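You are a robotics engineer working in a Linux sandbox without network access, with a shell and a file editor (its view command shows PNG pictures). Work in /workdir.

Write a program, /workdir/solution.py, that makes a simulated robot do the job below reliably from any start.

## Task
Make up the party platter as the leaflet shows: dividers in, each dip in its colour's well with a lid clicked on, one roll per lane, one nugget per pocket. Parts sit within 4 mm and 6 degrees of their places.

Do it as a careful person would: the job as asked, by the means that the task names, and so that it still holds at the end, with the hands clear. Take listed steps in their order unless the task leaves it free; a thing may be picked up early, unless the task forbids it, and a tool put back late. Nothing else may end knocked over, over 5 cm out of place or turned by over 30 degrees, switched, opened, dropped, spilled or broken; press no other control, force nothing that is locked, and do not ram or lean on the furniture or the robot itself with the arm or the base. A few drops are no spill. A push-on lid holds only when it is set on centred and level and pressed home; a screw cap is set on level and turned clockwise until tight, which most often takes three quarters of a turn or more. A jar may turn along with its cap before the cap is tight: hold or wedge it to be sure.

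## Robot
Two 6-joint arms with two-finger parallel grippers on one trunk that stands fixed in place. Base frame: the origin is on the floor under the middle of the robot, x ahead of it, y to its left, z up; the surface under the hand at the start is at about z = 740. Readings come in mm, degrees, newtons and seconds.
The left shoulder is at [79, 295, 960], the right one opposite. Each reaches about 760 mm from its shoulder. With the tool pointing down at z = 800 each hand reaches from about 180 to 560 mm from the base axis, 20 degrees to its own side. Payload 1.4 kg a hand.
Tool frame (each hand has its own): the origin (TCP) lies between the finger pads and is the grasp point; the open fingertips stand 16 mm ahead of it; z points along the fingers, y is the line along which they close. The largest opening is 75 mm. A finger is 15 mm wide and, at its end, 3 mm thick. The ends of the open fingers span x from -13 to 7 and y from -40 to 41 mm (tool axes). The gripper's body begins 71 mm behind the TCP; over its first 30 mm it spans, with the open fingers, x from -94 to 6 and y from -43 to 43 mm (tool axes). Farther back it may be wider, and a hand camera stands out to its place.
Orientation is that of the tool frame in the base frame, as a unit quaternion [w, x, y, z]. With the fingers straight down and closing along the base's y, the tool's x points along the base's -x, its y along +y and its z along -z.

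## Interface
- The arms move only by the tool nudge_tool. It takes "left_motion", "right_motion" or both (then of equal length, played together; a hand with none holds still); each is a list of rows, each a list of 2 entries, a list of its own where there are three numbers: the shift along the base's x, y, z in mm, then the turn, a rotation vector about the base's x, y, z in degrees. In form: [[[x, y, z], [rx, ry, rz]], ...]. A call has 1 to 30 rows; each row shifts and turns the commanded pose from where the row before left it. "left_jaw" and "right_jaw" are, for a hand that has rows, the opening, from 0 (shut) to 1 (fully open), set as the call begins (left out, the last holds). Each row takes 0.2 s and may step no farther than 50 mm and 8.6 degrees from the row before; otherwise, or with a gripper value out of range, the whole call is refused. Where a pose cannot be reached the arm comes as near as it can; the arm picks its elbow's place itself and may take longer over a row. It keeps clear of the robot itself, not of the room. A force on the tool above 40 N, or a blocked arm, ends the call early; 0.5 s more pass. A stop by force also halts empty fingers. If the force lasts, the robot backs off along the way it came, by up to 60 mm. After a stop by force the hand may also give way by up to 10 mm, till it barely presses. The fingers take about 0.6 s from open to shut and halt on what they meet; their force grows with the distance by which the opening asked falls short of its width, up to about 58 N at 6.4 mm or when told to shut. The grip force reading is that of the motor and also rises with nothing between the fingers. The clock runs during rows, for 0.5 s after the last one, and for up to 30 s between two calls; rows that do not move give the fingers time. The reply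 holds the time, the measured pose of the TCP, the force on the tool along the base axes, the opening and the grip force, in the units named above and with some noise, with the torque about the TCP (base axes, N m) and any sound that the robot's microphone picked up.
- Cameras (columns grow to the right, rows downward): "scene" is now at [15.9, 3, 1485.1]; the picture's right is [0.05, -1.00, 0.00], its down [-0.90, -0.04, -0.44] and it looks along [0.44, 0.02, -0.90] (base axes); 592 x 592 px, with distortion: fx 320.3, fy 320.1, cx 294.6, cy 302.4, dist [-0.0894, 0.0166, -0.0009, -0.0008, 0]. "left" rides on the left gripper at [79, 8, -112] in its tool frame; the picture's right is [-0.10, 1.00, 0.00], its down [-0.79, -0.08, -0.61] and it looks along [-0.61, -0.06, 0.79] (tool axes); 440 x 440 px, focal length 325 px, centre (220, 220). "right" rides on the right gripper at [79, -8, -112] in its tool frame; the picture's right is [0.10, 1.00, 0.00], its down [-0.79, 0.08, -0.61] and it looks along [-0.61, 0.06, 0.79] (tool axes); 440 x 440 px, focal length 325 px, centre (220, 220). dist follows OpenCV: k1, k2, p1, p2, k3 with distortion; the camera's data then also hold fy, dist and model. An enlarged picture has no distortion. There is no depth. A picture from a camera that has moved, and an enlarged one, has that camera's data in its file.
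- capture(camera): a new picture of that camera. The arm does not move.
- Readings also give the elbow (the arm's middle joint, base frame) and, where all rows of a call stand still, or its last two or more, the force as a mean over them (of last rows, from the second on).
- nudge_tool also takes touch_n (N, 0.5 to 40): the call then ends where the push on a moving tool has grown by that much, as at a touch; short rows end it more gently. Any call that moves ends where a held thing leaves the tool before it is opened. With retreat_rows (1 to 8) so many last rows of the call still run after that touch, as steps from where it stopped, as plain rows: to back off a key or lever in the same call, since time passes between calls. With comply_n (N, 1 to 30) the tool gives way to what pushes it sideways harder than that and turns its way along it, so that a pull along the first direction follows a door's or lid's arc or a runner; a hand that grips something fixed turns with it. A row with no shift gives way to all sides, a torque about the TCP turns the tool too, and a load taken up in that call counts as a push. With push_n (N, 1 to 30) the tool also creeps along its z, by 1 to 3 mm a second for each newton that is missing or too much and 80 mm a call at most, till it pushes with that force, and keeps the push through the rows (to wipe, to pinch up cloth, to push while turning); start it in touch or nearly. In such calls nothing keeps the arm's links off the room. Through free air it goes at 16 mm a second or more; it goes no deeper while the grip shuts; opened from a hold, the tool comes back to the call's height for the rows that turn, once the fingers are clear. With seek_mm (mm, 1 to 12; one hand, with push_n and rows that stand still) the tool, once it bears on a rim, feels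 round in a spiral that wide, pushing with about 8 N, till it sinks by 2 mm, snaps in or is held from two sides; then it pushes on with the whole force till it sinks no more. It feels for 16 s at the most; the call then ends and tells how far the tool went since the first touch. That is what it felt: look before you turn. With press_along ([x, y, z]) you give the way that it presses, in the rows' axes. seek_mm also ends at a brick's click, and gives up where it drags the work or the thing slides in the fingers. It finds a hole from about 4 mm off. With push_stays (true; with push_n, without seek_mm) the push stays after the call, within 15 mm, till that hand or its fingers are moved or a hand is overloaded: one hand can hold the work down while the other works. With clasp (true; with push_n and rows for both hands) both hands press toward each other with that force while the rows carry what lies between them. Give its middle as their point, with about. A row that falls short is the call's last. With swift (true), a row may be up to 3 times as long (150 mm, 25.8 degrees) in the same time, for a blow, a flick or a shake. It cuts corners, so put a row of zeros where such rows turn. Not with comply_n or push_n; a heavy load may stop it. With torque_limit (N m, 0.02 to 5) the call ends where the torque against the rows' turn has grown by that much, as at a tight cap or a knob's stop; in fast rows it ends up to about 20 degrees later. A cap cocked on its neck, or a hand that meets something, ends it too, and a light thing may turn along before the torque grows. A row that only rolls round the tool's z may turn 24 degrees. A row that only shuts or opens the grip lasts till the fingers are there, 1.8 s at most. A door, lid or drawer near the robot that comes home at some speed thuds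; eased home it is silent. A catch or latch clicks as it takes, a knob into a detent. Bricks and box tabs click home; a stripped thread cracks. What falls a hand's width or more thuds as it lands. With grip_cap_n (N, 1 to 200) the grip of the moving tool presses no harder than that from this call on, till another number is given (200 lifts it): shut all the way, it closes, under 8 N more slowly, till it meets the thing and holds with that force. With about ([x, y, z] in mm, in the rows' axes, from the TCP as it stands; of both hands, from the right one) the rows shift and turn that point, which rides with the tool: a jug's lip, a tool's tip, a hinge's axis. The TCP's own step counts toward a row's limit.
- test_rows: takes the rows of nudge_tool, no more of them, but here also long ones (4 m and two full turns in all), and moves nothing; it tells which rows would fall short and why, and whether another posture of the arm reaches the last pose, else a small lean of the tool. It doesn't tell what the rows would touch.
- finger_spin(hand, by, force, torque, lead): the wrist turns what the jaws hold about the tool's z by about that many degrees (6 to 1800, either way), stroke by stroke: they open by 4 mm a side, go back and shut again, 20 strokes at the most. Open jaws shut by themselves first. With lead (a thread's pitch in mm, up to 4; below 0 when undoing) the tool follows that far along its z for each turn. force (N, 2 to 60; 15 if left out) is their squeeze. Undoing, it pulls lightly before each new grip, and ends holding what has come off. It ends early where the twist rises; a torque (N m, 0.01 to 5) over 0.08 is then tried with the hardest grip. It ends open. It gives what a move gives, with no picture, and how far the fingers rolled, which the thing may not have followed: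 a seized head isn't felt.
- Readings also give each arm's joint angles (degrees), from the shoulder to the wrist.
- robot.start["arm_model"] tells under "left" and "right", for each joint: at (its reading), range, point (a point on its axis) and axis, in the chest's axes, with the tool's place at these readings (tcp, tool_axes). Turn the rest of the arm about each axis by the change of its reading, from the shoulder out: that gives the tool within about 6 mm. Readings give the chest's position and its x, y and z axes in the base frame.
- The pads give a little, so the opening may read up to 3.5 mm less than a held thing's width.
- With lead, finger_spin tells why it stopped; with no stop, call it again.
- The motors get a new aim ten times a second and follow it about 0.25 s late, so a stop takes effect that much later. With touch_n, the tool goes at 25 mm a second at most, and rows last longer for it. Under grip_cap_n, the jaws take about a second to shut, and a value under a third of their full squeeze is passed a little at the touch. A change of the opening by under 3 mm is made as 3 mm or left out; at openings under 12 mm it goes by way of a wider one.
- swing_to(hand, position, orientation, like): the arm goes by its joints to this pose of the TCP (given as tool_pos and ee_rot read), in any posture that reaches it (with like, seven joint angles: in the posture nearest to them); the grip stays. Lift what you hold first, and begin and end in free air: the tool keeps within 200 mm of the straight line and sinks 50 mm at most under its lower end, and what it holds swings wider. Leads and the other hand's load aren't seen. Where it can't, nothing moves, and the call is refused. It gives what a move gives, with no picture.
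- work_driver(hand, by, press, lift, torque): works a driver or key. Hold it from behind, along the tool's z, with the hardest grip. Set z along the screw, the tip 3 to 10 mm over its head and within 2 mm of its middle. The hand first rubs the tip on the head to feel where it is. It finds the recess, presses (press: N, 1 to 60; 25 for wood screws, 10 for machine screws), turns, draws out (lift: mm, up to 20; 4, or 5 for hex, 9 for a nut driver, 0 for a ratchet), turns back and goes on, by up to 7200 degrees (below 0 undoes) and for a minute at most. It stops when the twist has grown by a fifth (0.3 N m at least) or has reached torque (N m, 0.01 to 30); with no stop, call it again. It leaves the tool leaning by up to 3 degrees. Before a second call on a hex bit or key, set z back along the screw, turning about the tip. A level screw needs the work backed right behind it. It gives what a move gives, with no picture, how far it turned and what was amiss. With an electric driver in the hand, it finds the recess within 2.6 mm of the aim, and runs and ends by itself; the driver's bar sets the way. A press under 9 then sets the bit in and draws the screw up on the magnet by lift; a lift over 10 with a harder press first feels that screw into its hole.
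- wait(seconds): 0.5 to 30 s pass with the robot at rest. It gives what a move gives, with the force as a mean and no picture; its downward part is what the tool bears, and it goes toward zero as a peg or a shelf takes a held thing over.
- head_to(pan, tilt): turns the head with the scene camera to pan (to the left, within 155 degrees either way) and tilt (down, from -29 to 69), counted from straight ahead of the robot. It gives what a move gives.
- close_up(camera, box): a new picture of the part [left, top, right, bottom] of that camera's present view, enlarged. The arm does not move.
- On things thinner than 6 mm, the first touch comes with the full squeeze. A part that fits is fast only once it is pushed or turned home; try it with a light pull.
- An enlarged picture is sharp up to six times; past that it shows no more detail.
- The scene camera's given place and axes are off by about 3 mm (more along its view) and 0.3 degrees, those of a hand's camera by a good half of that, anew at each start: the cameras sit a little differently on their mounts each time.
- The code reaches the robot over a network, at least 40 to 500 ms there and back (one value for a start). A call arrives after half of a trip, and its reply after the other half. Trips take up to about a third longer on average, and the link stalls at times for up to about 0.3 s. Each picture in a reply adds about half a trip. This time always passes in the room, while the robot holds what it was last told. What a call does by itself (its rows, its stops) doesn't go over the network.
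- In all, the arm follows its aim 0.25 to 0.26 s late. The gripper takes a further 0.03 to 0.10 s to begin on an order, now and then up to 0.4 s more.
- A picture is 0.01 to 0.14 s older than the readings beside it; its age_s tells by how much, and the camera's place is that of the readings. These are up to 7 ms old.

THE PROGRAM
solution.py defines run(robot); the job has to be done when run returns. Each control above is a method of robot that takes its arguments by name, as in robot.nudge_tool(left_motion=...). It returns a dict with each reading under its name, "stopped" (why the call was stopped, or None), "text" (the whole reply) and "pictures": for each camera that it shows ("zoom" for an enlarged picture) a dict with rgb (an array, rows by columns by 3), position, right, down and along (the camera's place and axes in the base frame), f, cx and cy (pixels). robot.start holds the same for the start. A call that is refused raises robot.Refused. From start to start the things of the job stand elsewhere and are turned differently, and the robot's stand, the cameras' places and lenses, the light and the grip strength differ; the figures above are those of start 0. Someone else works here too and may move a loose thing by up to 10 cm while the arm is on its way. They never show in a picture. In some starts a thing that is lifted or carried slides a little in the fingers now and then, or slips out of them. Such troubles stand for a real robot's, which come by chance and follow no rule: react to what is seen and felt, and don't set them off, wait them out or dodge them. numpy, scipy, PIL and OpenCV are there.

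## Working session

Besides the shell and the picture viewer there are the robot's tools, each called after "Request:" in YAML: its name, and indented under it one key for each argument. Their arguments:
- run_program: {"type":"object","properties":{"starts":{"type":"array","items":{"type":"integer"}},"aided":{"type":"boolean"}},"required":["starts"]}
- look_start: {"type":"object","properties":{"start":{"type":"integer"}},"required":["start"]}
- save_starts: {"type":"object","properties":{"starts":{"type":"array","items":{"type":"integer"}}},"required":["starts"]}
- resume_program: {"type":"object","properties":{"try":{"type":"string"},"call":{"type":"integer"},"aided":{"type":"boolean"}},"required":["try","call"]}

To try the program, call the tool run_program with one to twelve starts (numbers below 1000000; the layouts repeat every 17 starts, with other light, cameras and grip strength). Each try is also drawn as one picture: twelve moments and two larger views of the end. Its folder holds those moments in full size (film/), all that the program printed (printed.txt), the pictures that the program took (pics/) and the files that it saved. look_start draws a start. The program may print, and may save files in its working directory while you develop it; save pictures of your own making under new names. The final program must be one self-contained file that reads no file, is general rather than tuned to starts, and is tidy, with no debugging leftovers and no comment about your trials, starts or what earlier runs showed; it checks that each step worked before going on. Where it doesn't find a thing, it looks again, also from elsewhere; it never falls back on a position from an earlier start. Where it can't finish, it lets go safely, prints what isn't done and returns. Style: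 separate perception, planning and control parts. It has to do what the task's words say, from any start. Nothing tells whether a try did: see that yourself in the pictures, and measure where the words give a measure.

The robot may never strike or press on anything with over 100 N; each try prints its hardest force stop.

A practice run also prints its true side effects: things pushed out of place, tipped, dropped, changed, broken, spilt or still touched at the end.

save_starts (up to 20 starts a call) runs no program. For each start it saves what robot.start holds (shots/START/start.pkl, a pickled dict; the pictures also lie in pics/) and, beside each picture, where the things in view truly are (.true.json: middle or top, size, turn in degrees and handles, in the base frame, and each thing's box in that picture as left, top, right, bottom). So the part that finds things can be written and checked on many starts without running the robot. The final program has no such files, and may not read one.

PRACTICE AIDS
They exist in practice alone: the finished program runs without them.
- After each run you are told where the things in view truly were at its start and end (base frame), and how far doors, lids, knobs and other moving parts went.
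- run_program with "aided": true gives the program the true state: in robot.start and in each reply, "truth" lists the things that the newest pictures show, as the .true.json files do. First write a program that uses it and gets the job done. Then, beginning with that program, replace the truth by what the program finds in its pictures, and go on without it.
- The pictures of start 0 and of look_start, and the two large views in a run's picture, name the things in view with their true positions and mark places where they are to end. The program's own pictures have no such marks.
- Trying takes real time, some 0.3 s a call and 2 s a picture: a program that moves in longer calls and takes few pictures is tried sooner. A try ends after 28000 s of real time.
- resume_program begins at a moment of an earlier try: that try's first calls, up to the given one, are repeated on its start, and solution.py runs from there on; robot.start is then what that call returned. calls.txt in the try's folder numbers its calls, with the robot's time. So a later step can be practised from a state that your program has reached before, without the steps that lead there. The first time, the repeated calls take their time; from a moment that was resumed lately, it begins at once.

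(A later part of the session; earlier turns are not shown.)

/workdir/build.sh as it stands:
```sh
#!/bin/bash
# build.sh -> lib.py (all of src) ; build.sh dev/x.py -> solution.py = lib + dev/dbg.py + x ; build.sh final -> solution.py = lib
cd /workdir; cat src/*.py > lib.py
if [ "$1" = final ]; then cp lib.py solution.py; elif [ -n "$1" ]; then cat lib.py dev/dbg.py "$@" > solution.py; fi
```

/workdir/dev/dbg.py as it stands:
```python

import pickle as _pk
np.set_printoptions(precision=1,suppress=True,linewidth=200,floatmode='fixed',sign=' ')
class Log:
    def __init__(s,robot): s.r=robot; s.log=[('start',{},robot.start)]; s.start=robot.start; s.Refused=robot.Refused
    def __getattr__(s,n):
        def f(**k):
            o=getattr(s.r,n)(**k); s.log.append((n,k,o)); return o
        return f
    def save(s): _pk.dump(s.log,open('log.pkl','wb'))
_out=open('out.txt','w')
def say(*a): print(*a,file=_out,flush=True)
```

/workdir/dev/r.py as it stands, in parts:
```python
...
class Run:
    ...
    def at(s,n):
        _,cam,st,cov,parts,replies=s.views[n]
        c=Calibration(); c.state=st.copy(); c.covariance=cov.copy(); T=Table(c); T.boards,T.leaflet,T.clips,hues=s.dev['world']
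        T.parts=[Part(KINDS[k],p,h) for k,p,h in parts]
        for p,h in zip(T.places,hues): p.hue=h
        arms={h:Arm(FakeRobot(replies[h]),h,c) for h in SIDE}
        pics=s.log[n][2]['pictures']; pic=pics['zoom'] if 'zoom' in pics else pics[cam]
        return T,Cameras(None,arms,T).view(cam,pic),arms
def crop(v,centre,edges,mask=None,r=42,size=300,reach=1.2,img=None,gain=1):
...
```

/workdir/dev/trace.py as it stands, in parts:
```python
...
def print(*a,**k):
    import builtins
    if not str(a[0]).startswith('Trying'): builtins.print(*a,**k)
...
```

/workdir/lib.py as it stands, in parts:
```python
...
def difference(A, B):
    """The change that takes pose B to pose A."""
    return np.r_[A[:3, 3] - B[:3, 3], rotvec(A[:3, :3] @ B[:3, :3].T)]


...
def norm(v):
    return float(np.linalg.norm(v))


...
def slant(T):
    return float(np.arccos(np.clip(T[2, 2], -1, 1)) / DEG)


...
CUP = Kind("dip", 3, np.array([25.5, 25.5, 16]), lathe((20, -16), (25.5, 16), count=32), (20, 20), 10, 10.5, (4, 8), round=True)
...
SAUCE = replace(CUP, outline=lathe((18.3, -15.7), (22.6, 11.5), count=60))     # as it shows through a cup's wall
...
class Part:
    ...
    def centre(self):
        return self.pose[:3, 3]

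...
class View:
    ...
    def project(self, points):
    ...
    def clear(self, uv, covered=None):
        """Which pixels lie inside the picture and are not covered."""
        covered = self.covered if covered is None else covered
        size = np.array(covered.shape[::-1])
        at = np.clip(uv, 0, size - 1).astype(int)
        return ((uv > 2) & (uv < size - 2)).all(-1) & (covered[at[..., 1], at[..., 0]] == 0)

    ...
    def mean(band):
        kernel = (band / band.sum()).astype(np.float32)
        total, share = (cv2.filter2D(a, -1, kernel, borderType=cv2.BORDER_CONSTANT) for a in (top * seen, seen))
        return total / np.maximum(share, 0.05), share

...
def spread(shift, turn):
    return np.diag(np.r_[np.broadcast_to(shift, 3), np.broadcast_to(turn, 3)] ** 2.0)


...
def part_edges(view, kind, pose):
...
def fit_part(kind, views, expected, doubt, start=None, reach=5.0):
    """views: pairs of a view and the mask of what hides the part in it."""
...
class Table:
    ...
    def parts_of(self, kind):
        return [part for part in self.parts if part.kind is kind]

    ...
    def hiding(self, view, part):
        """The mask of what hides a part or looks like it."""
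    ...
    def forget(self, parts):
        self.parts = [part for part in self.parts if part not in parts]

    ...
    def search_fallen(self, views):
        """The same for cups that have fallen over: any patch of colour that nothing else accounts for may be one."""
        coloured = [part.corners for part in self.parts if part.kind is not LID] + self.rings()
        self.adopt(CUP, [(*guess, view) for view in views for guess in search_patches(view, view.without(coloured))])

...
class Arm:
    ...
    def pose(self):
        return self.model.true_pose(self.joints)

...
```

View /workdir/tmp/a.png

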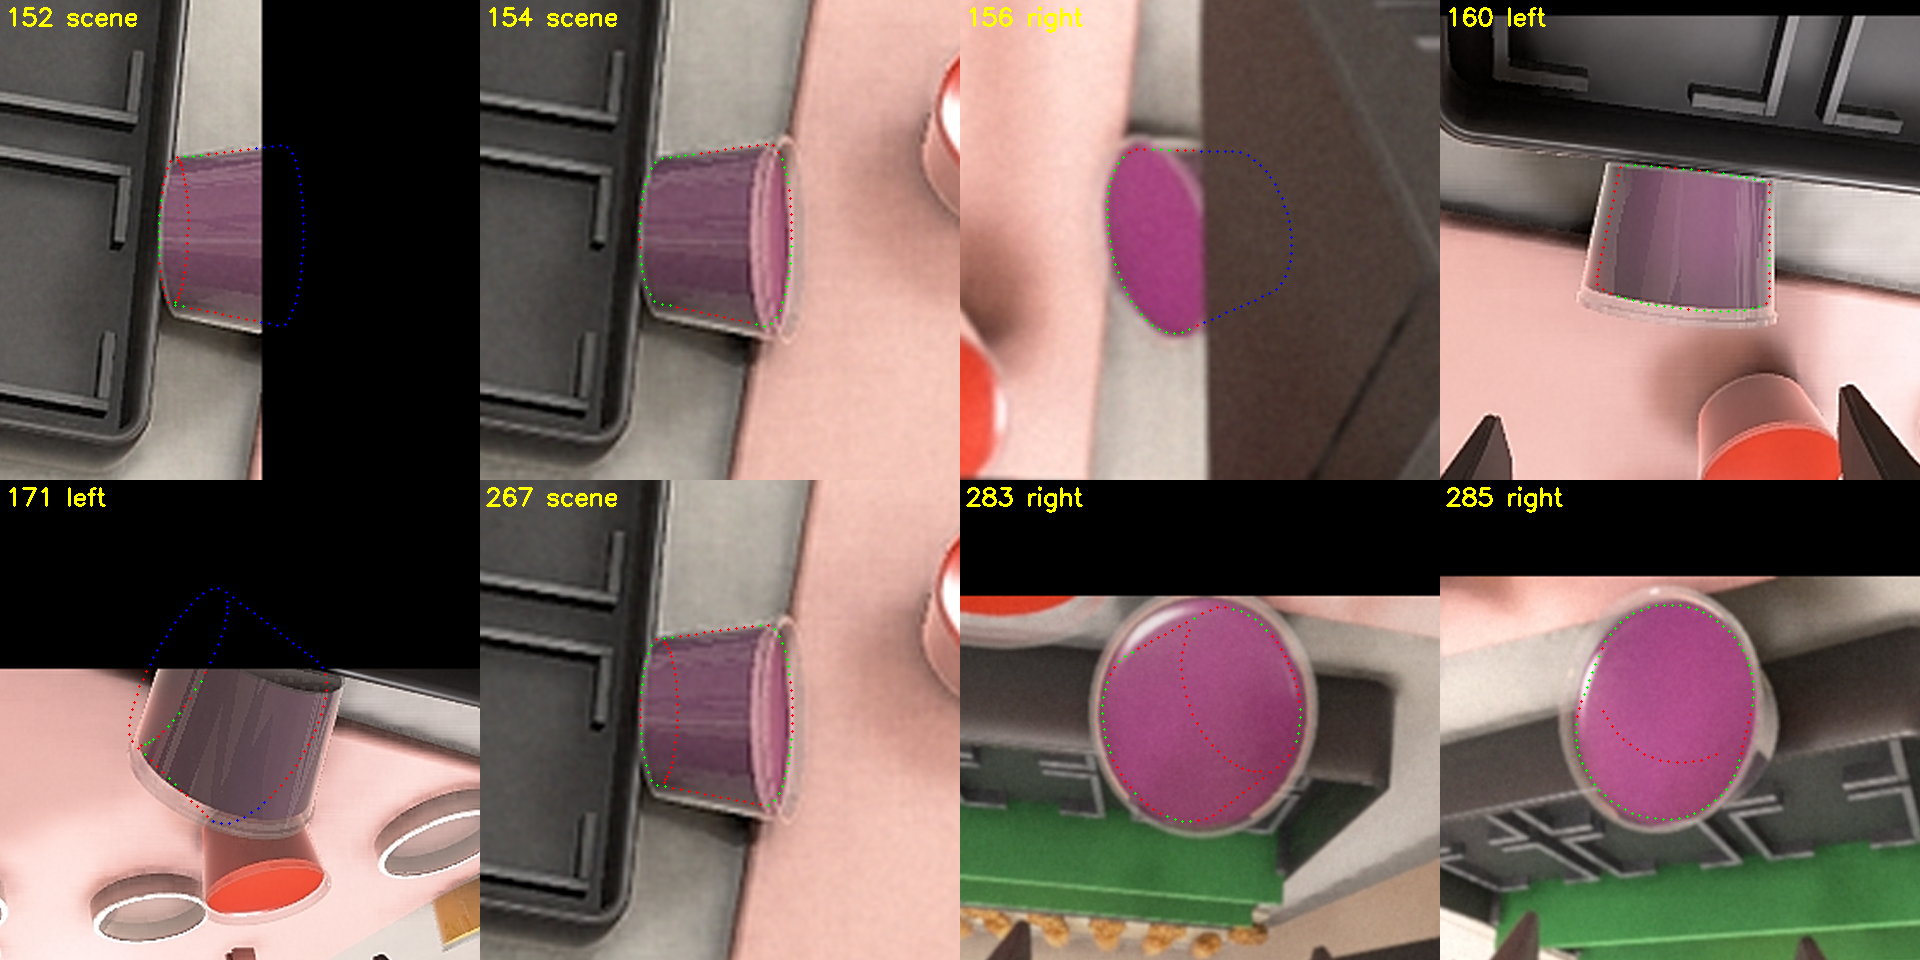

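```bash
cd /workdir && cat src/85_handling*; cat dev/l6.py
```

```text
# ======================================================================================
# Control: taking, putting and pressing
# ======================================================================================

PARKED = np.array([-38.0, -8, 97, 72, 90, 0])


@dataclass
class Load:
    """A part in a hand."""
    move: Move
    taken: np.ndarray          # the part in the tool's frame, as it was gripped
    held: np.ndarray           # the same, as last seen
    origin: np.ndarray         # where it was taken from
    gap: float
    goal: np.ndarray           # in the frame of the platter, if it lies on that
    attempts: int = 0


class Hands:
    """Carries out single moves, one arm at a time, and checks each against the cameras and the readings."""
    SETTLE = 6                 # rows that it takes a hand to stand quite still
    GROPING = np.array([(0, 0, 0), (1.5, 0, 0), (0, 1.2, 0), (0, -1.2, 0), (-1.5, 0, 0), (0, 0, 0), (3, 0, 0), (-3, 0, 0)])
    LID_AIM = np.array([0.7, 0, 0])    # seen at a slant past a lid, a cup lies a little nearer than it seems

    def __init__(self, arms, table, cameras):
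        self.arms, self.table, self.cameras = arms, table, cameras
        self.load = None

    def other(self, arm):
        return next(other for other in self.arms.values() if other is not arm)

    # ---- through free air

    def outline(self, arm, gap):
        """Points of a hand and of what it holds, in the tool's frame."""
        points = hand_points(gap, gap)
        if self.load and self.load.move.hand == arm.hand:
            half = self.load.move.part.kind.half
            points = np.vstack([points, apply(self.load.held, surface(-half, half, 20))])
        return points

    def rise(self, arm):
        """Lifts a hand clear of the table; an arm that is nearly straight also draws it in."""
        for _ in range(4):
            tool = arm.pose
            lowest = apply(tool, self.outline(arm, arm.gap))[:, 2].min()
            if lowest > CARRY_HEIGHT - 12:
                return
            inward = unit((shoulder(arm.hand) - tool[:3, 3]) * [1, 1, 0])
            lines = [arm.line_to(shifted(hovering(tool, lowest), inward * pull)) for pull in (0, 15, 40)]
            arm.follow(next((line for line in lines if line[:, 2].min() > min(JOINT_LOW[2], arm.joints[2] - 1)), lines[-1]), 7)
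        raise Setback(f"the {arm.hand} hand does not come free")

    def go(self, arm, q, gap=None):
        if np.isnan(q).any():
            raise Setback(f"the {arm.hand} arm does not reach")
        self.rise(arm)
        room = Room(self.table, without=self.load.move.part if self.load else None)
        widest = max(arm.gap, gap or 0)
        for stops in ([q], [PARKED * [0.3, 1, 1, 1, 1, 1], q]):
            legs = [route(arm.model, room, start, end, self.outline(arm, widest), widest)
                    for start, end in zip([arm.joints, *stops], stops)]
            if all(leg is not None for leg in legs):
                return arm.follow(np.vstack(legs), 25 if self.load else 35, gap, self.SETTLE)
        raise Setback(f"the {arm.hand} arm finds no free way")

    def park(self, arm):
        if abs(arm.joints - PARKED).max() > 4:
            self.go(arm, PARKED)

    def travel(self, arm, tool, gap=None):
        self.park(self.other(arm))
        self.go(arm, arm.model.joints(tool), gap)

    def look_at(self, arm, target, yaw, tilt=0.0, distance=280.0):
        """A view of a point from the hand's camera, if the arm finds a pose for it."""
        tool = lookout(arm.model, Room(self.table), target, yaw, tilt, distance)
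        if tool is not None:
            self.travel(arm, tool, FULL_GAP)
            return self.cameras.capture(arm.hand)

    def watch(self, arm, target):
        """Puts a hand where it sees a point from its own side and leaves room for the other hand there."""
        room, side = Room(self.table), SIDE[arm.hand]
        room.fence(target[1] - side * 100, side)
        tool = lookout(arm.model, room, target + UP * 30, 90 * side, 10, 380)
        self.go(arm, PARKED if tool is None else arm.model.joints(tool), 0)

    # ---- the fingers

    def tip_room(self, tool, narrowest, widest):
        """How far the fingertips stay above the ground between two openings."""
        tips = apply(tool, np.vstack([finger_points(gap, gap + 2) for gap in np.arange(narrowest, max(widest, narrowest) + 1, 2)]))
        return (tips[:, 2] - self.table.ground(tips)).min()

    def clear_tips(self, arm, narrowest, widest, headroom=0.8):
        """Lifts a hand a little if its fingertips would scrape the ground."""
        for _ in range(2):
            lack = headroom - self.tip_room(arm.pose, narrowest, widest)
            if lack > 0:
                arm.glide(shifted(arm.pose, UP * min(lack + 0.7, 3)), 3)

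    def let_go(self, arm, gap):
        """Opens the fingers; where something holds them back, it eases off and tries a little higher."""
        self.clear_tips(arm, arm.gap, gap, 1.8 if self.load.move.part.kind.give else 0.8)
        arm.set_gap(gap)
        if arm.gap < gap - 3:
            arm.set_gap(arm.gap - 1)
            arm.glide(shifted(arm.pose, UP * 4), 3)
            arm.set_gap(gap)
        self.load = None

    # ---- taking

    def approach(self, move, leniency):
        """Brings the hand over a part and looks at it and its neighbours; tells whether it lies as thought."""
        arm, part, before = self.arms[move.hand], move.part, move.part.pose
        above = hovering(part.pose @ move.grip, part.corners[:, 2].min())
        self.travel(arm, above, move.pick_gap)
        view = self.cameras.capture(arm.hand)
        if view.clear(view.project(part.corners)).mean() < 0.4:
            view = self.look_at(arm, part.centre, 0, -30) or view
            self.travel(arm, above, move.pick_gap)
        if self.table.on_platter(part.pose, 40):
            self.table.sight(view)
        fit = self.table.locate(part, [view], 9)
        if not convincing(part.kind, fit, leniency):
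            self.table.forget([part])
            self.table.false_leads.append(part.centre)
            raise Setback(f"the {part.kind.name} is not where it was")
        part.pose = fit.pose
        self.check_neighbours(part, view)
        if part.pose[:3, 0] @ before[:3, 0] < 0:
            move.turn_round()
            before = before @ frame(R=rz(180))
        return norm(difference(part.pose, before)[3:]) < 25

    def check_neighbours(self, part, view):
        near = [other for other in self.table.around(part, 110) if view.sighted or not self.table.on_platter(other.pose)]
        doubtful = self.table.review([view], near)
        if doubtful and self.table.review([self.cameras.close_up(part.centre + block([130, 130, 0]))], doubtful):
            raise Setback(f"something near the {part.kind.name} has been moved")

    def grip(self, arm, move):
        """Shuts the fingers on a part.

        They stop at the first touch of a soft one, and begin anew if that holds it too lightly for its overhang.
        One that lies askew gives way: they must not creep on and crush it.
        """
        kind = move.part.kind
        needed = np.interp(abs(move.grip[0, 3]), (5, 12), (1.1, 2.7)) if kind.give else 0
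        for again in range(6):
            if again:
                arm.set_gap(move.pick_gap)
            arm.shut(kind.grip_force)
            if not (arm.grips and move.width - 9 < arm.gap < move.width + 3):
                raise Setback(f"the fingers missed the {kind.name}")
            if arm.squeeze >= needed:
                break
        if kind.give and arm.gap < move.width - kind.give and arm.squeeze < 1.2 * kind.grip_force:
            arm.set_gap(arm.gap - 0.3)

    def take(self, move):
        arm, part, kind = self.arms[move.hand], move.part, move.part.kind
        tool, tips = part.pose @ move.grip, [[0, 0, FINGER_TIP]]
        above = hovering(tool, part.corners[:, 2].min())
        arm.trim_gap(move.pick_gap)
        entry = part.corners[:, 2].max() - apply(tool, tips)[0, 2]
        if not arm.come_down(tool, way_out(tool), entry, tips, min((move.pick_gap - move.width) / 2 - 1, 2)):
            raise Setback(f"the fingers do not get down beside the {kind.name}")
        if kind.give and arm.above(tool) > 1.5:      # fingers that slide off something would shut too hard
            arm.ease_off()
        leaning = abs(tool[2, 1]) > 0.3      # then the lower finger leaves the ground as it shuts
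        self.clear_tips(arm, move.width - kind.give, move.width if leaning else move.pick_gap)
        try:
            self.grip(arm, move)
        except Setback:
            arm.set_gap(move.pick_gap)
            raise
        planned = inverse(move.grip)
        held = changed(planned, difference(inverse(arm.pose) @ part.pose, planned) * [1, 0, 1, 0, 1, 0])
        goal = inverse(self.table.platter) @ move.goal if self.table.on_platter(move.goal) else None
        self.load = Load(move, held, held, arm.pose @ held, arm.gap, goal)
        arm.back_off(shifted(arm.pose, (above - tool)[:3, 3]))

    def rake(self, move):
        """Draws a part along the table with the backs of the shut fingers."""
        arm, part = self.arms[move.hand], move.part
        tool, pull = part.pose @ move.grip, (move.goal - part.pose)[:3, 3] * [1, 1, 0]
        if not arm.come_down(tool, way_out(tool), 15, [[0, 0, FINGER_TIP]], 1.5):
            raise Setback(f"the fingers do not get down behind the {part.kind.name}")
        arm.glide(shifted(tool, pull - UP * move.dip), 4)
        part.pose = shifted(part.pose, pull - 4 * unit(pull))
        arm.back_off(hovering(arm.pose, part.corners[:, 2].min()))

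    def weigh_up_load(self, views):
        """Measures how the load lies in the hand; tells whether it is still there."""
        load, part, arm = self.load, self.load.move.part, self.arms[self.load.move.hand]
        tool = views[0].pose @ inverse(arm.model.mount)
        part.pose, kind = tool @ load.held, part.kind
        axes = np.kron(np.eye(2), tool[:3, :3])
        shape = squashed(kind, load.held[1, :3], load.move.width - arm.gap - PAD_GIVE) if kind.give else kind
        masks, doubt = [(view, self.table.hiding(view, part)) for view in views], axes @ IN_HAND[kind] @ axes.T
        fit = fit_part(shape, masks, tool @ load.taken, doubt, part.pose, 7)
        slid = fit_part(shape, masks, fit.pose, 4 * doubt, reach=10)
        if slid.matched > 1.2 * fit.matched and convincing(kind, slid, 0.3):
            fit, load.taken = slid, inverse(tool) @ slid.pose
        seen = convincing(kind, fit, 0.3)
        if seen:
            part.pose = fit.pose
        load.held = inverse(arm.pose) @ part.pose
        return arm.grips and abs(arm.gap - load.gap) < 12 and (seen or arm.squeeze > 0.45)

    def check_load(self):
        """Forgets a load that is no longer in the hand."""
        if self.load:
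            arm = self.arms[self.load.move.hand]
            arm.call([arm.STILL] * 10)
            if not self.weigh_up_load([self.cameras.capture(arm.hand)]):
                self.table.forget([self.load.move.part])
                self.load = None

    # ---- putting

    def views_of(self, part, arm, on_platter):
        """A hand's view of a part. It sees too little of a divider: the other cameras add to that."""
        own = self.cameras.capture(arm.hand)
        if not on_platter:
            return [own]
        further = [self.cameras.capture(self.other(arm).hand), self.cameras.platter()] if part.kind is DIVIDER else []
        seen = self.table.sight_all([own, *further])
        if not seen and not self.table.sight(self.cameras.platter()):
            raise Setback("the platter is not where it was")
        return [own] + [view for view in seen if view is not own]

    def lower(self, goal):
        """Brings the load down to a pose; tells how far above that it stays."""
        kind, arm = self.load.move.part.kind, self.arms[self.load.move.hand]
        tool = goal @ inverse(self.load.held)
        if kind.give:
            tool = shifted(tool, UP * np.clip(2.8 - self.tip_room(tool, arm.gap, arm.gap + 10), 0, 3))
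        ends = apply(self.load.held, [(x * kind.half[0] * (not kind.round), 0, 0) for x in (-1, 1)])
        arm.come_down(tool, way_out(tool), kind.entry, ends, 0.9 if kind is DIVIDER else 1.3)
        if kind is DIVIDER and arm.JAMMED < arm.above(tool) < RING_TOP - FLOOR + 3:
            arm.feel_in()
        self.table.calibration.loosen_platter(0.25, 0.06)
        return arm.above(tool)

    def line_up(self, goal):
        """Looks at the load over its goal; gives the goal as it then seems."""
        part, arm = self.load.move.part, self.arms[self.load.move.hand]
        relative, on_platter = inverse(self.table.platter) @ goal, self.table.on_platter(goal)
        part.pose = arm.pose @ self.load.held
        if not self.weigh_up_load(self.views_of(part, arm, on_platter)):
            raise Setback(f"the {part.kind.name} slipped out")
        return self.table.platter @ relative if on_platter else goal

    def gropings(self, part, tool):
        """For each try at putting a part in: how far beside its goal, and how far above that it may stay.

        A lid that has tipped up on a cup's lip moves toward its raised side.
        """
        facing = rz(heading(tool))
        pattern = list(self.GROPING @ facing.T)
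        if part.kind is not LID:
            yield from [(np.zeros(3), Arm.JAMMED + 3)] * 3 if part.kind.food else [(aside, Arm.JAMMED) for aside in pattern]
            return
        middle = facing @ self.LID_AIM
        for attempt in range(len(pattern)):
            tipped = attempt and slant(part.pose) > 1.8
            if tipped:
                middle = middle - 1.2 * unit(part.pose[:3, 2] * [1, 1, 0])
            yield middle if tipped else middle + pattern.pop(0), Arm.JAMMED / 2 if attempt < 4 else Arm.JAMMED

    def put(self, goal):
        """Sets the load down at a pose and draws the hand back."""
        load, part, arm = self.load, self.load.move.part, self.arms[self.load.move.hand]
        tool = goal @ inverse(load.held)
        lift = (hovering(tool, goal[2, 3] - part.kind.half[2]) - tool)[:3, 3]
        if part.kind is DIVIDER and self.table.on_platter(goal):
            self.watch(self.other(arm), goal[:3, 3])
        else:
            self.park(self.other(arm))
        self.go(arm, arm.model.joints(shifted(tool, lift)))
        arm.heard = ""
        goal = self.line_up(goal)
        for aside, slack in self.gropings(part, tool):
            if self.lower(shifted(goal, aside)) < slack or arm.clicked:
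                break
            arm.back_off(shifted(goal @ inverse(load.held), lift), self.SETTLE)
            goal = self.line_up(goal)
        else:
            raise Setback(f"the {part.kind.name} does not go in")
        part.pose = arm.pose @ load.held
        self.let_go(arm, max(load.move.release_gap, arm.gap + 6))
        arm.back_off(shifted(arm.pose, lift), self.SETTLE)

    def check_put(self, move):
        """Sees where a part has come to rest."""
        arm, part, table = self.arms[move.hand], move.part, self.table
        views = self.views_of(part, arm, table.on_platter(part.pose))
        fit = table.locate(part, views, likely=table.resting(CUP, part.pose)[0] if part.kind is CUP else None)
        if not convincing(part.kind, fit, 0.2):
            raise Setback(f"the {part.kind.name} is not where it was put")
        part.pose = fit.pose
        self.check_neighbours(part, views[0])

    def press(self, lid, hand, tool):
        """Presses a lid home with shut fingertips; tells whether it clicked."""
        arm, above = self.arms[hand], hovering(tool, lid.centre[2])
        self.travel(arm, above, 0)
        arm.heard = ""
        arm.come_down(shifted(tool, UP), UP, 2, [[0, 0, FINGER_TIP]], 2)
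        for force in (12, 22, 30):
            if not arm.clicked:
                arm.push_down(force)
        arm.back_off(above)
        self.table.calibration.loosen_platter(0.25, 0.06)
        return arm.clicked

    def leave(self):
        """Sets down whatever is still held, back where it came from, and takes both hands away."""
        if self.load:
            with suppress(Setback):
                self.put(self.load.origin)
        if self.load:
            with suppress(Setback):
                self.set_down_here()
        for arm in self.arms.values():
            with suppress(Setback):
                self.park(arm)

    def set_down_here(self):
        arm = self.arms[self.load.move.hand]
        foot = apply(arm.pose, self.outline(arm, arm.gap))[:, 2].min()
        with suppress(Setback):
            arm.come_down(shifted(arm.pose, UP * (TABLE - foot)), UP, foot - TABLE, [[0, 0, 0]], np.inf)
        self.let_go(arm, self.load.move.pick_gap)


from r import *
from PIL import Image
R=Run('072_start1034'); ims=[]
for n in (152,154,156,160,171,267,283,285):
    n=min(k for k in R.views if k>=n); T,v,arms=R.at(n)
    T.forget([p for p in T.parts_of(CUP) if norm(p.centre[:2]-(305,-85))<40])
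    if v.camera=='scene': print('search',[(round(s,2),p[:3,3].round()) for s,p in search_parts(v,CUP,v.without([p.corners for p in T.parts_of(CUP)])) if norm(p[:2,3]-(305,-85))<50],[(round(s,2),p[:3,3].round()) for s,p in search_patches(v,v.without([p.corners for p in T.parts if p.kind is not LID]+T.rings()))])
    p=Part(CUP,frame((305,-85,764)))
    st=T.locate(p,[v],9)
    ly=T.locate(Part(CUP,p.pose@frame(R=rx(80))),[v],9)
    print(n,v.camera,'standing',st.matched,st.visible,'lying',ly.matched,ly.visible,ly.pose[:3,3].round(1),ly.pose[:3,2].round(2),round(slant(ly.pose)))
    im=crop(v,np.array([305,-85,765.]),part_edges(v,SAUCE,ly.pose),T.hiding(v,p),60,480); cv2.putText(im,'%d %s'%(n,v.camera),(5,25),0,.8,(255,255,0),2); ims.append(im)
Image.fromarray(np.vstack([np.hstack(ims[:4]),np.hstack(ims[4:])])).save('../tmp/a.png')
```

```bash
cd /workdir && ./build.sh && cat > dev/l7.py <<'EOF'
from r import *
from PIL import Image
R=Run('072_start1034'); ims=[]
T,v,arms=R.at(min(k for k in R.views if k>=154))
T.forget([p for p in T.parts_of(CUP) if norm(p.centre[:2]-(305,-85))<40])
T.search_fallen([v]); cup=[p for p in T.parts_of(CUP) if norm(p.centre[:2]-(305,-85))<40][0]
print(cup.pose.round(2), slant(cup.pose))
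for n in sorted(R.views):
    if n<150: continue
    T,v,arms=R.at(n)
    if v.clear(v.project(cup.corners)).mean()<0.4: continue
    T.forget([p for p in T.parts_of(CUP) if norm(p.centre[:2]-(305,-85))<40])
    p=Part(CUP,cup.pose); masks=[(v,T.hiding(v,p))]
    k=fit_part(SAUCE,masks,cup.pose,spread([4,4,2],[4,4,4]),reach=9)
    if k.visible<10: continue
    print(n,v.camera,k.matched,k.visible,round(k.share,2),difference(k.pose,cup.pose).round(1))
    if v.camera!='scene' and len(ims)<12:
        im=crop(v,np.array([305,-85,765.]),part_edges(v,SAUCE,k.pose),T.hiding(v,p),60,400); cv2.putText(im,'%d %s'%(n,v.camera),(5,25),0,.8,(255,255,0),2); ims.append(im)
    if n>330: break
while len(ims)%4: ims.append(ims[0]*0)
Image.fromarray(np.vstack([np.hstack(ims[i:i+4]) for i in range(0,len(ims),4)])).save('../tmp/a.png')
EOF
cd dev && time python3 l7.py; cd ..; grep -n "fallen" src/*.py | grep -v "^src/60" 
```

```text
[[  1.0  -0.0   0.0 308.0]
 [  0.0   0.4  -0.9 -85.7]
 [  0.0   0.9   0.4 762.4]
 [  0.0   0.0   0.0   1.0]] 63.91662873491093
152 scene 36 40 0.9 [-0.2  0.5 -0.2  1.8  0.7  0.3]
154 scene 69 71 0.97 [ 0.1 -0.0 -0.2 -0.3 -0.1  0.1]
156 right 35 38 0.92 [-3.8  0.2 -0.2  2.5  1.4  2.3]
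160 left 49 71 0.69 [-1.4 -1.7  0.3  1.8  1.1  1.7]
163 scene 33 39 0.85 [-0.1  0.3 -0.2  1.3  0.6  0.0]
165 scene 68 71 0.96 [ 0.1 -0.1 -0.1 -0.2  0.1  0.3]
171 left 20 54 0.37 [-1.9 -0.3  1.8 -3.4  1.2  3.2]
174 scene 36 40 0.9 [-0.1  0.4 -0.2  1.5  0.7  0.3]
176 scene 68 71 0.96 [-0.1 -0.2 -0.1  0.1  0.2  0.5]
178 right 35 39 0.9 [-3.7  0.2 -0.1  2.0  0.9  2.4]
182 left 46 92 0.5 [-5.8  0.7  3.3  1.3  0.8  1.3]
185 scene 34 40 0.85 [-0.2  0.3 -0.2  1.4  0.6  0.2]
187 scene 67 71 0.94 [-0.1 -0.1 -0.1  0.1  0.4  0.8]
193 left 61 78 0.78 [-0.2 -2.7  1.1  1.2  1.3  3.4]
196 scene 34 40 0.85 [-0.2  0.3 -0.2  1.5  0.6  0.2]
198 scene 67 71 0.94 [ 0.1 -0.1 -0.1 -0.4  0.7 -0.0]
212 right 53 54 0.98 [-2.0  0.8  0.6  1.0  0.6  1.3]
216 left 39 73 0.53 [-0.5 -4.8  0.7 -4.2  1.1  2.4]
219 scene 34 40 0.85 [-0.2  0.3 -0.2  1.6  0.5  0.1]
221 scene 64 71 0.9 [-0.2 -0.2 -0.1  0.4  0.8  0.4]
235 right 53 53 1.0 [-2.1  1.2  0.6  1.1  0.5  1.1]
239 left 47 70 0.67 [-1.5 -2.4 -0.3  0.3  1.9  1.3]
242 scene 32 39 0.82 [-0.2  0.2 -0.2  1.1  0.5 -0.0]
244 scene 63 71 0.89 [-0.3 -0.2 -0.1  0.4  0.2  0.6]
246 right 39 39 1.0 [-4.1  0.2 -0.2  2.2  1.5  2.3]
258 right 54 57 0.95 [-2.2  1.0  0.7  1.5  0.8  1.4]
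262 left 35 70 0.5 [-3.0 -2.2  0.5  1.8  1.3  2.3]
265 scene 35 40 0.88 [-0.3  0.4 -0.2  1.8  0.6  0.2]
267 scene 65 71 0.92 [-0.3 -0.2 -0.1  0.5  0.8  0.4]
269 right 39 42 0.93 [-3.6  0.1 -0.3  1.8  1.6  2.4]
281 right 53 53 1.0 [-2.4  1.3  0.7  1.3  0.5  1.1]
283 right 69 81 0.85 [-2.5 -0.3  2.8 -1.0  0.3  0.6]
285 right 65 79 0.82 [-1.2  2.1  2.1 -0.4 -2.1 -4.9]
311 right 69 75 0.92 [-3.9  1.2  2.0  2.3  1.6  2.6]
335 right 61 69 0.88 [-2.6 -0.7  2.7 -1.3  0.1  0.1]
src/30_parts.py:88:CUP_ON_SIDE = 80.0                                 # the slant of a cup that has fallen over
src/30_parts.py:97:def fallen(kind, pose):
src/55_sight.py:60:    spots = lathe((4, 0), (10, 0)) if fallen(CUP, pose) else lathe((8, SAUCE_LEVEL), (18, SAUCE_LEVEL))
src/75_moves.py:59:    if fallen(kind, pose):
src/75_moves.py:254:        """A move that rights a fallen cup; let go at a slant, it rocks upright. Failing that, one that brings it nearer."""
src/75_moves.py:282:            elif fallen(part.kind, part.pose):
src/90_job.py:59:            table.search_fallen(views)
real	0m3.502s
user	0m3.692s
sys	0m0.120s
```

```bash
cd /workdir && cat src/75_moves.py
```

```text
# ======================================================================================
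# Planning: grips and moves
# ======================================================================================

class Grips:
    """The ways to hold a kind of part: tool poses in the part's frame, with a cost and a width each.

    The tool's axis passes through the part at a level above its middle and some way along it,
    and the fingertips reach a depth beyond that point. Fingers that lean by more than is safe tend to slip off.
    """

    def __init__(self, kind, levels, depths, yaws, tilts, leans=(0,), alongs=(0,), best_tilt=0, safe_lean=90):
        yaw, tilt, lean, along, level, depth = combinations(yaws, tilts, leans, alongs, levels, depths)
        R = pointing(yaw, tilt, lean)
        self.tools = frame(np.c_[along, 0 * along, level] + R[:, :, 2] * (depth - FINGER_TIP)[:, None], R)
        self.widths = np.ptp(R[:, :, 1] @ kind.hull.T, axis=1)
        skew = 0 if kind.round else abs(wrap(yaw, 180))
        self.costs = (((tilt - best_tilt) / 25) ** 2 + (lean / 11) ** 2 + (along / (0.35 * kind.half[0])) ** 2
                      + 3 * (1 - depth / depths[0]) ** 2 + level - levels[0]
                      + np.interp(skew, (0, 65, 90), (0, 9, 8)) + 10 * (abs(lean) > safe_lean))


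class Rakes:
    """The ways to draw a part along: tool poses in its frame at which the shut fingers slant down over its edge."""
    STANDOFF = 6.5

    def __init__(self, kind, yaws, leans=(40, 46, 51, 56), overlaps=range(22, 6, -3), pulls=(60, 36)):
        yaw, tilt, lean, side, overlap, pull = combinations(yaws, range(-45, 46, 15), leans, (-1, 1), overlaps, pulls)
        R = pointing(yaw, tilt, lean * side)
        back = R[:, :, 1] * side[:, None]
        way, edge = -unit(back * [1, 1, 0]), kind.hull[(back @ kind.hull.T).argmax(1)]
        touch = way * (way * edge).sum(1, keepdims=True) + UP * edge
        self.tools = frame(touch + back * self.STANDOFF + R[:, :, 2] * (overlap - FINGER_TIP)[:, None], R)
        self.pulls = way * pull[:, None]
        self.costs = (tilt / 30) ** 2 + abs(lean - leans[0]) / 16 + (overlaps[0] - overlap) / 3 + (pulls[0] - pull) / 10


ALL_ROUND = range(0, 360, 15)
RAKES = {ROLL: Rakes(ROLL, (0, 180)), NUGGET: Rakes(NUGGET, ALL_ROUND)}
LYING_CUP_GRIPS = Grips(CUP, (13,), (11, 8), (90, 270), range(-115, 126, 5))
UPTURNED_CUP_GRIPS = Grips(CUP, (0,), (11, 8), (90, 270), range(115, 246, 5), best_tilt=180)
ROLL_NUDGES = Rakes(ROLL, (0, 180), range(20, -36, -4), range(9, -6, -1), (26,))
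GRIPS = {
    DIVIDER: Grips(DIVIDER, (9,), (10, 6), (0, 180), range(-20, 41, 5), alongs=range(-60, 61, 15), best_tilt=15),
    CUP: Grips(CUP, (13,), (11, 8), ALL_ROUND, range(-20, 46, 5)),
    LID: Grips(LID, (1.5,), (4, 3, 2), ALL_ROUND, range(-20, 36, 5)),
    ROLL: Grips(ROLL, (0,), (7, 5, 3, 1), (0, 180), range(-30, 41, 10), range(-42, 43, 6), range(-30, 31, 15)),
    NUGGET: Grips(NUGGET, (0, 3), (7, 5, 3, 0, -3), ALL_ROUND, (*range(-30, 31, 10), 36, 42, 46, 49, 52),
                  (-20, -14, -7, 0, 7, 14, 20), safe_lean=10),
}

# Each: how much wider than the part the fingers open, the margins beside and under them, and what that costs.
PICK_OPENINGS = ((15, 4, 1.8, 0.0), (9, 2, 1.8, 0.7), (5.5, 1, 0.5, 2.5), (6, 1, -1, 8.0))
RELEASE_OPENINGS = ((9, 3, 2.2, 0.0), (5.5, 2, 2.2, 0.3), (5, 1, 1, 1.8))
STAYING_SHUT = ((0, 4, 3, 0.0), (0, 1, 1, 4.0))


def grips_for(kind, pose):
    if fallen(kind, pose):
        return UPTURNED_CUP_GRIPS if upturned(pose) else LYING_CUP_GRIPS
    return GRIPS[kind]


def like_turns(kind):
    """Turns after which a part fills the same spot."""
    return range(0, 360, 30 if kind.round else 180)


def pick_openings(kind):
    """The fingers shut step by step; on a soft part, a step is to end just after they have met it.

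    They also meet it more gently after a longer run-up.
    """
    if not kind.give:
        return PICK_OPENINGS
    return [(JAW_STEP * round(wider / JAW_STEP) + 0.6, margin, headroom, 1.8 * price)
            for wider, margin, headroom, price in PICK_OPENINGS]


@dataclass
class Move:
    """One pick and place, or one pull with shut fingers."""
    part: Part
    hand: str
    grip: np.ndarray           # the tool in the part's frame
    width: float               # of the part between the fingers; none for a pull
    pick_gap: float
    release_gap: float
    goal: np.ndarray           # where the part is let go
    cost: float
    place: Place = None        # none for a stop on the way
    dip: float = 0.0           # by how much the fingers sink during a pull

    def rate(self, model, room, pose, openings):
        (cost,), (gap,) = rate_grips(model, room, self.part.kind, pose, self.grip[None], np.array([self.width]), openings)
        return cost, gap

    def turn_round(self):
        """Leaves the hand's way as it is for a part that turns out to lie the other way round."""
        self.grip, self.goal = frame(R=rz(180)) @ self.grip, self.goal @ frame(R=rz(180))


def cheapest(moves):
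    return min(filter(None, moves), key=lambda move: move.cost, default=None)


def rate_grips(model, room, kind, pose, grips, widths, openings):
    """For some grips on a part at a pose: what it costs to use each, and how wide to open."""
    if not len(grips):
        return widths, widths
    tools, foot = pose @ grips, apply(pose, kind.hull)[..., 2].min()
    above = hovering(tools, foot)
    between = [shifted(tools, (above - tools)[:, :3, 3] * share) for share in (0.3, 0.6)]
    gap = widths.max() + 10 * widths.any()
    effort = strain(model, tools, gap)
    for stop in (above, *between):
        able = np.isfinite(effort)
        effort[able] = np.maximum(effort[able], strain(model, stop[able], gap))
    costs, gaps = np.full(len(tools), np.inf), np.zeros(len(tools))
    for width, (wider, margin, headroom, price) in itertools.product(np.unique(widths.round()), openings):
        left = np.flatnonzero(np.isfinite(effort) & np.isinf(costs) & (widths.round() == width))
        limits = (14, FULL_GAP) if wider else (0, 0)
        points = hand_points(width, np.clip(width + wider, *limits))
        for stop in (tools, *between):
            left = left[room.clearance(stop[left], points, margin) > headroom]
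        costs[left], gaps[left] = effort[left] + price, np.clip(widths[left] + wider, *limits)
    return costs, gaps


class Planner:
    """Chooses the next move toward filling some places."""
    EASY, AWKWARD, RELAY = 5.0, 8.0, 2.0
    TIERS = 0, 1, 2.5, 5, 8, 12, np.inf

    def __init__(self, table, setbacks=0):
        self.table, self.setbacks = table, setbacks
        self.models = {hand: table.calibration.arm(hand) for hand in SIDE}
        self.rooms, self.known_picks = {}, {}

    def room(self, part):
        if part not in self.rooms:
            self.rooms[part] = Room(self.table, without=part)
        return self.rooms[part]

    def varied(self, costs):
        """After setbacks, other ways get their turn."""
        return costs + np.random.default_rng(int(2 * self.setbacks)).random(len(costs)) * min(0.5 * self.setbacks, 4)

    def picks(self, part, pose, hand, tier):
        """The grips of one range of cost that take a part at a pose, with their costs and openings."""
        key = part, pose.tobytes(), hand, tier
        if key not in self.known_picks:
            grips = grips_for(part.kind, pose)
            own = self.varied(grips.costs)
            chosen = np.flatnonzero((own >= tier[0]) & (own < tier[1]))
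            costs, gaps = rate_grips(self.models[hand], self.room(part), part.kind, pose,
                                     grips.tools[chosen], grips.widths[chosen], pick_openings(part.kind))
            self.known_picks[key] = chosen, costs + own[chosen], gaps
        return self.known_picks[key]

    def direct(self, part, start, goal, limit=np.inf):
        """The best single move that takes a part from one pose to another for less than a limit."""
        kind, grips, room, best = part.kind, grips_for(part.kind, start), self.room(part), None
        for tier, (hand, model) in itertools.product(zip(self.TIERS, self.TIERS[1:]), self.models.items()):
            if tier[0] >= limit:
                break
            chosen, pick_costs, pick_gaps = self.picks(part, start, hand, tier)
            for turn, drop in itertools.product(like_turns(kind), (0, 1.5, 3) if kind.food else (0,)):
                able = np.flatnonzero(pick_costs < limit)
                end = shifted(turned(goal, turn), UP * drop)
                tools, widths = grips.tools[chosen[able]], grips.widths[chosen[able]]
                costs, gaps = rate_grips(model, room, kind, end, tools, widths, RELEASE_OPENINGS)
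                costs += pick_costs[able] + 0.3 * drop + abs(wrap(heading(end) - heading(start))) / 200
                if costs.min(initial=np.inf) < limit:
                    k, limit = costs.argmin(), costs.min()
                    best = Move(part, hand, tools[k], widths[k], pick_gaps[able[k]], gaps[k], end, limit)
        return best

    def stops(self, part):
        """Free, level spots on the boards where a part can be put down on its way, the handiest first."""
        table, kind, room = self.table, part.kind, self.room(part)
        x, y, yaw = combinations(range(250, 480, 25), range(-450, 460, 25), (0, 90))
        spots = frame(np.c_[x, y, 0 * x + TABLE + BOARD + kind.half[2]], table.platter[:3, :3] @ rz(yaw))
        under = apply(spots, surface(-kind.half * [1, 1, 0], kind.half * [1, 1, 0], 8))
        level = (room.height(under, 14) < TABLE + BOARD + 1) & (room.height(under, 0) > TABLE + BOARD - 1)
        spots = spots[level.all(1) & (np.linalg.norm(spots[:, :3, 3] - part.centre, axis=1) > 30)]
        order = np.linalg.norm(spots[:, :2, 3] - (330, np.sign(part.centre[1]) * 230), axis=1).argsort()
        return list(spots[order[:15:3]]) if kind is not DIVIDER else []

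    def relay(self, part, place, limit):
        """The first of several moves that take a part to a place, with the cost of them all."""
        table, goal, best = self.table, self.table.goal(place), None
        pockets = [table.goal(other) for other in table.places_of(part.kind)
                   if part.kind is NUGGET and other is not place and not table.blocker(other)]
        for stop in pockets + self.stops(part):
            first = self.direct(part, part.pose, stop, limit - self.RELAY)
            if first:
                second = self.direct(part, stop, goal, limit - self.RELAY - first.cost)
                first.cost += self.RELAY + (second.cost if second else 40 + norm(stop[:3, 3] - goal[:3, 3]) / 50)
                if first.cost < limit:
                    best, limit = first, first.cost
        return best

    def awkward(self, part):
        """Whether a part lies where no hand gets a sound grip on it."""
        tiers = [tier for tier in zip(self.TIERS, self.TIERS[1:]) if tier[0] < self.AWKWARD]
        return not any((self.picks(part, part.pose, hand, tier)[1] < self.AWKWARD).any() for tier in tiers for hand in SIDE)

    def pull(self, part, grips, pulls, own_costs, dip=0.0):
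        """The best of some pulls on a part with shut fingers; those toward where the hands work well come first."""
        room, half, moves = self.room(part), part.kind.half, []
        swept = apply(part.pose, surface(-half, half, 10)) + pulls[:, None] * np.linspace(0.25, 1, 4)[:, None, None, None]
        free = room.height(swept, 2).max((0, 2)) < self.table.ground(part.corners).max() + 2
        stages = [inverse(part.pose) @ shifted(part.pose @ grips, (pulls - UP * dip) * share) for share in (0, 0.35, 1)]
        for hand, model in self.models.items():
            handy = unit((shoulder(hand) + [300, 0, 0] - part.centre) * [1, 1, 0])
            costs = np.where(free, self.varied(own_costs) + 10 * (1 - unit(pulls) @ handy), np.inf)
            for tools in stages:
                able = np.isfinite(costs)
                costs[able] += rate_grips(model, room, part.kind, part.pose, tools[able], 0 * costs[able], STAYING_SHUT)[0]
            k = costs.argmin()
            if np.isfinite(costs[k]):
                moves.append(Move(part, hand, grips[k], 0, 0, 0, shifted(part.pose, pulls[k]), costs[k], dip=dip))
        return cheapest(moves)

    def rake(self, part):
        """A pull that draws a piece of food along."""
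        rakes = RAKES[part.kind]
        return self.pull(part, rakes.tools, rakes.pulls @ part.pose[:3, :3].T * [1, 1, 0], rakes.costs)

    def nudge(self, roll):
        """A short pull that draws a roll away from the edge of a board, and its raised flank down."""
        away = ROLL_NUDGES.pulls[:, 1] * self.table.board_beside(ROLL, roll.pose) < 0
        pulls = ROLL_NUDGES.pulls @ roll.pose[:3, :3].T * [1, 1, 0]
        return self.pull(roll, ROLL_NUDGES.tools[away], pulls[away], ROLL_NUDGES.costs[away], dip=9)

    def topple(self, part):
        """A pull that lays a nugget flat that stands on its edge."""
        way = unit(part.pose[:3, 2] * [-1, -1, 0])
        R = pointing(*combinations(ALL_ROUND, range(-30, 51, 10), (-20, 0, 20)))
        tools = frame(part.centre + 6 * UP - 22 * way - R[:, :, 2] * FINGER_TIP, R)
        costs = 20 * (1 + R[:, 2, 2]) + np.where(R[:, :, 2] @ way < -0.4, np.inf, 0)
        return self.pull(part, inverse(part.pose) @ tools, np.tile(26 * way, (len(R), 1)), costs)

    def aside(self, part, tip=0.0):
        """The best move that lays a part down on a free spot, tipped by some angle."""
        heights = np.array([UP, rx(tip)[2]]) @ part.kind.hull.T
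        best, tipped = None, frame(UP * (heights[0].min() - heights[1].min()), rx(tip))
        for stop in self.stops(part):
            best = self.direct(part, part.pose, stop @ tipped, best.cost if best else np.inf) or best
        return best

    def stand_up(self, cup):
        """A move that rights a fallen cup; let go at a slant, it rocks upright. Failing that, one that brings it nearer."""
        return cheapest(self.aside(cup, tip) for tip in (0, 17, 34)) or self.aside(cup, CUP_ON_SIDE)

    def turn_over(self, cup):
        """A move that lays an upturned cup on its side, taking it from whichever side there is room."""
        for _ in range(12):
            move = cheapest(self.aside(cup, tip) for tip in (CUP_ON_SIDE, 100, 115))
            if move:
                return move
            cup.pose = turned(cup.pose, 75)

    def fill(self, place):
        table, best = self.table, None
        blocker = table.blocker(place)
        if blocker and not table.suits(blocker, place):
            return self.aside(blocker)
        kept = [table.occupant(other) for other in table.places[:table.places.index(place)]]
        parts = [blocker] if blocker else [part for part in table.parts if table.suits(part, place) and part not in kept]
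        for part in sorted(parts, key=table.settled):
            if not (best and table.settled(part) and best.cost < self.EASY):
                best = self.direct(part, part.pose, table.goal(place), best.cost if best else np.inf) or best
        if best:
            best.place = place
        for part in parts if not best or best.cost > self.EASY else ():
            best = self.relay(part, place, best.cost if best else np.inf) or best
        for part in [best.part] if best else parts:
            if part.kind is NUGGET and slant(part.pose) > ON_EDGE:
                best = self.topple(part) or best
            elif fallen(part.kind, part.pose):
                best = (self.turn_over if upturned(part.pose) else self.stand_up)(part) or best
            elif table.board_beside(part.kind, part.pose):
                best = self.nudge(part) or self.aside(part) or best
            elif part.kind in RAKES and not table.on_platter(part.pose) and self.awkward(part):
                best = self.rake(part) or best
        return best

    def still_reachable(self, move, goal):
        """Whether a move's grip can put its part down at a pose."""
        return np.isfinite(move.rate(self.models[move.hand], self.room(move.part), goal, RELEASE_OPENINGS)[0])

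    def refuge(self, move, held):
        """A free spot on which a part can be put down as it has come to lie in the hand."""
        move = replace(move, grip=inverse(held))
        spots = (turned(stop, turn) for stop in self.stops(move.part) for turn in like_turns(move.part.kind))
        return next((spot for spot in spots if self.still_reachable(move, spot)), None)

    def still_possible(self, move):
        """Whether a move's grip suits its part as now seen; sets the opening anew."""
        openings = pick_openings(move.part.kind) if move.width else STAYING_SHUT
        cost, move.pick_gap = move.rate(self.models[move.hand], self.room(move.part), move.part.pose, openings)
        return np.isfinite(cost)

    def press(self, lid):
        """The hand and the tool pose that put shut fingertips on the middle of a lid."""
        R = pointing(*combinations(ALL_ROUND, range(-20, 36, 5)))
        lowest = np.c_[np.clip(-R[:, 2, 0] * 30, -4, 5), 0 * R[:, 2, 0], 0 * R[:, 2, 0] + FINGER_TIP]
        tools = frame(lid.centre + UP * LID.half[2] - (R @ lowest[..., None])[..., 0], R)
        costs = {hand: strain(model, tools, 0) + strain(model, hovering(tools, lid.centre[2]), 0) + 10 * (1 + R[:, 2, 2])
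                 for hand, model in self.models.items()}
        hand = min(costs, key=lambda hand: costs[hand].min())
        return hand, tools[costs[hand].argmin()]

    def next_move(self, places):
        return next(filter(None, map(self.fill, places)), None)
```

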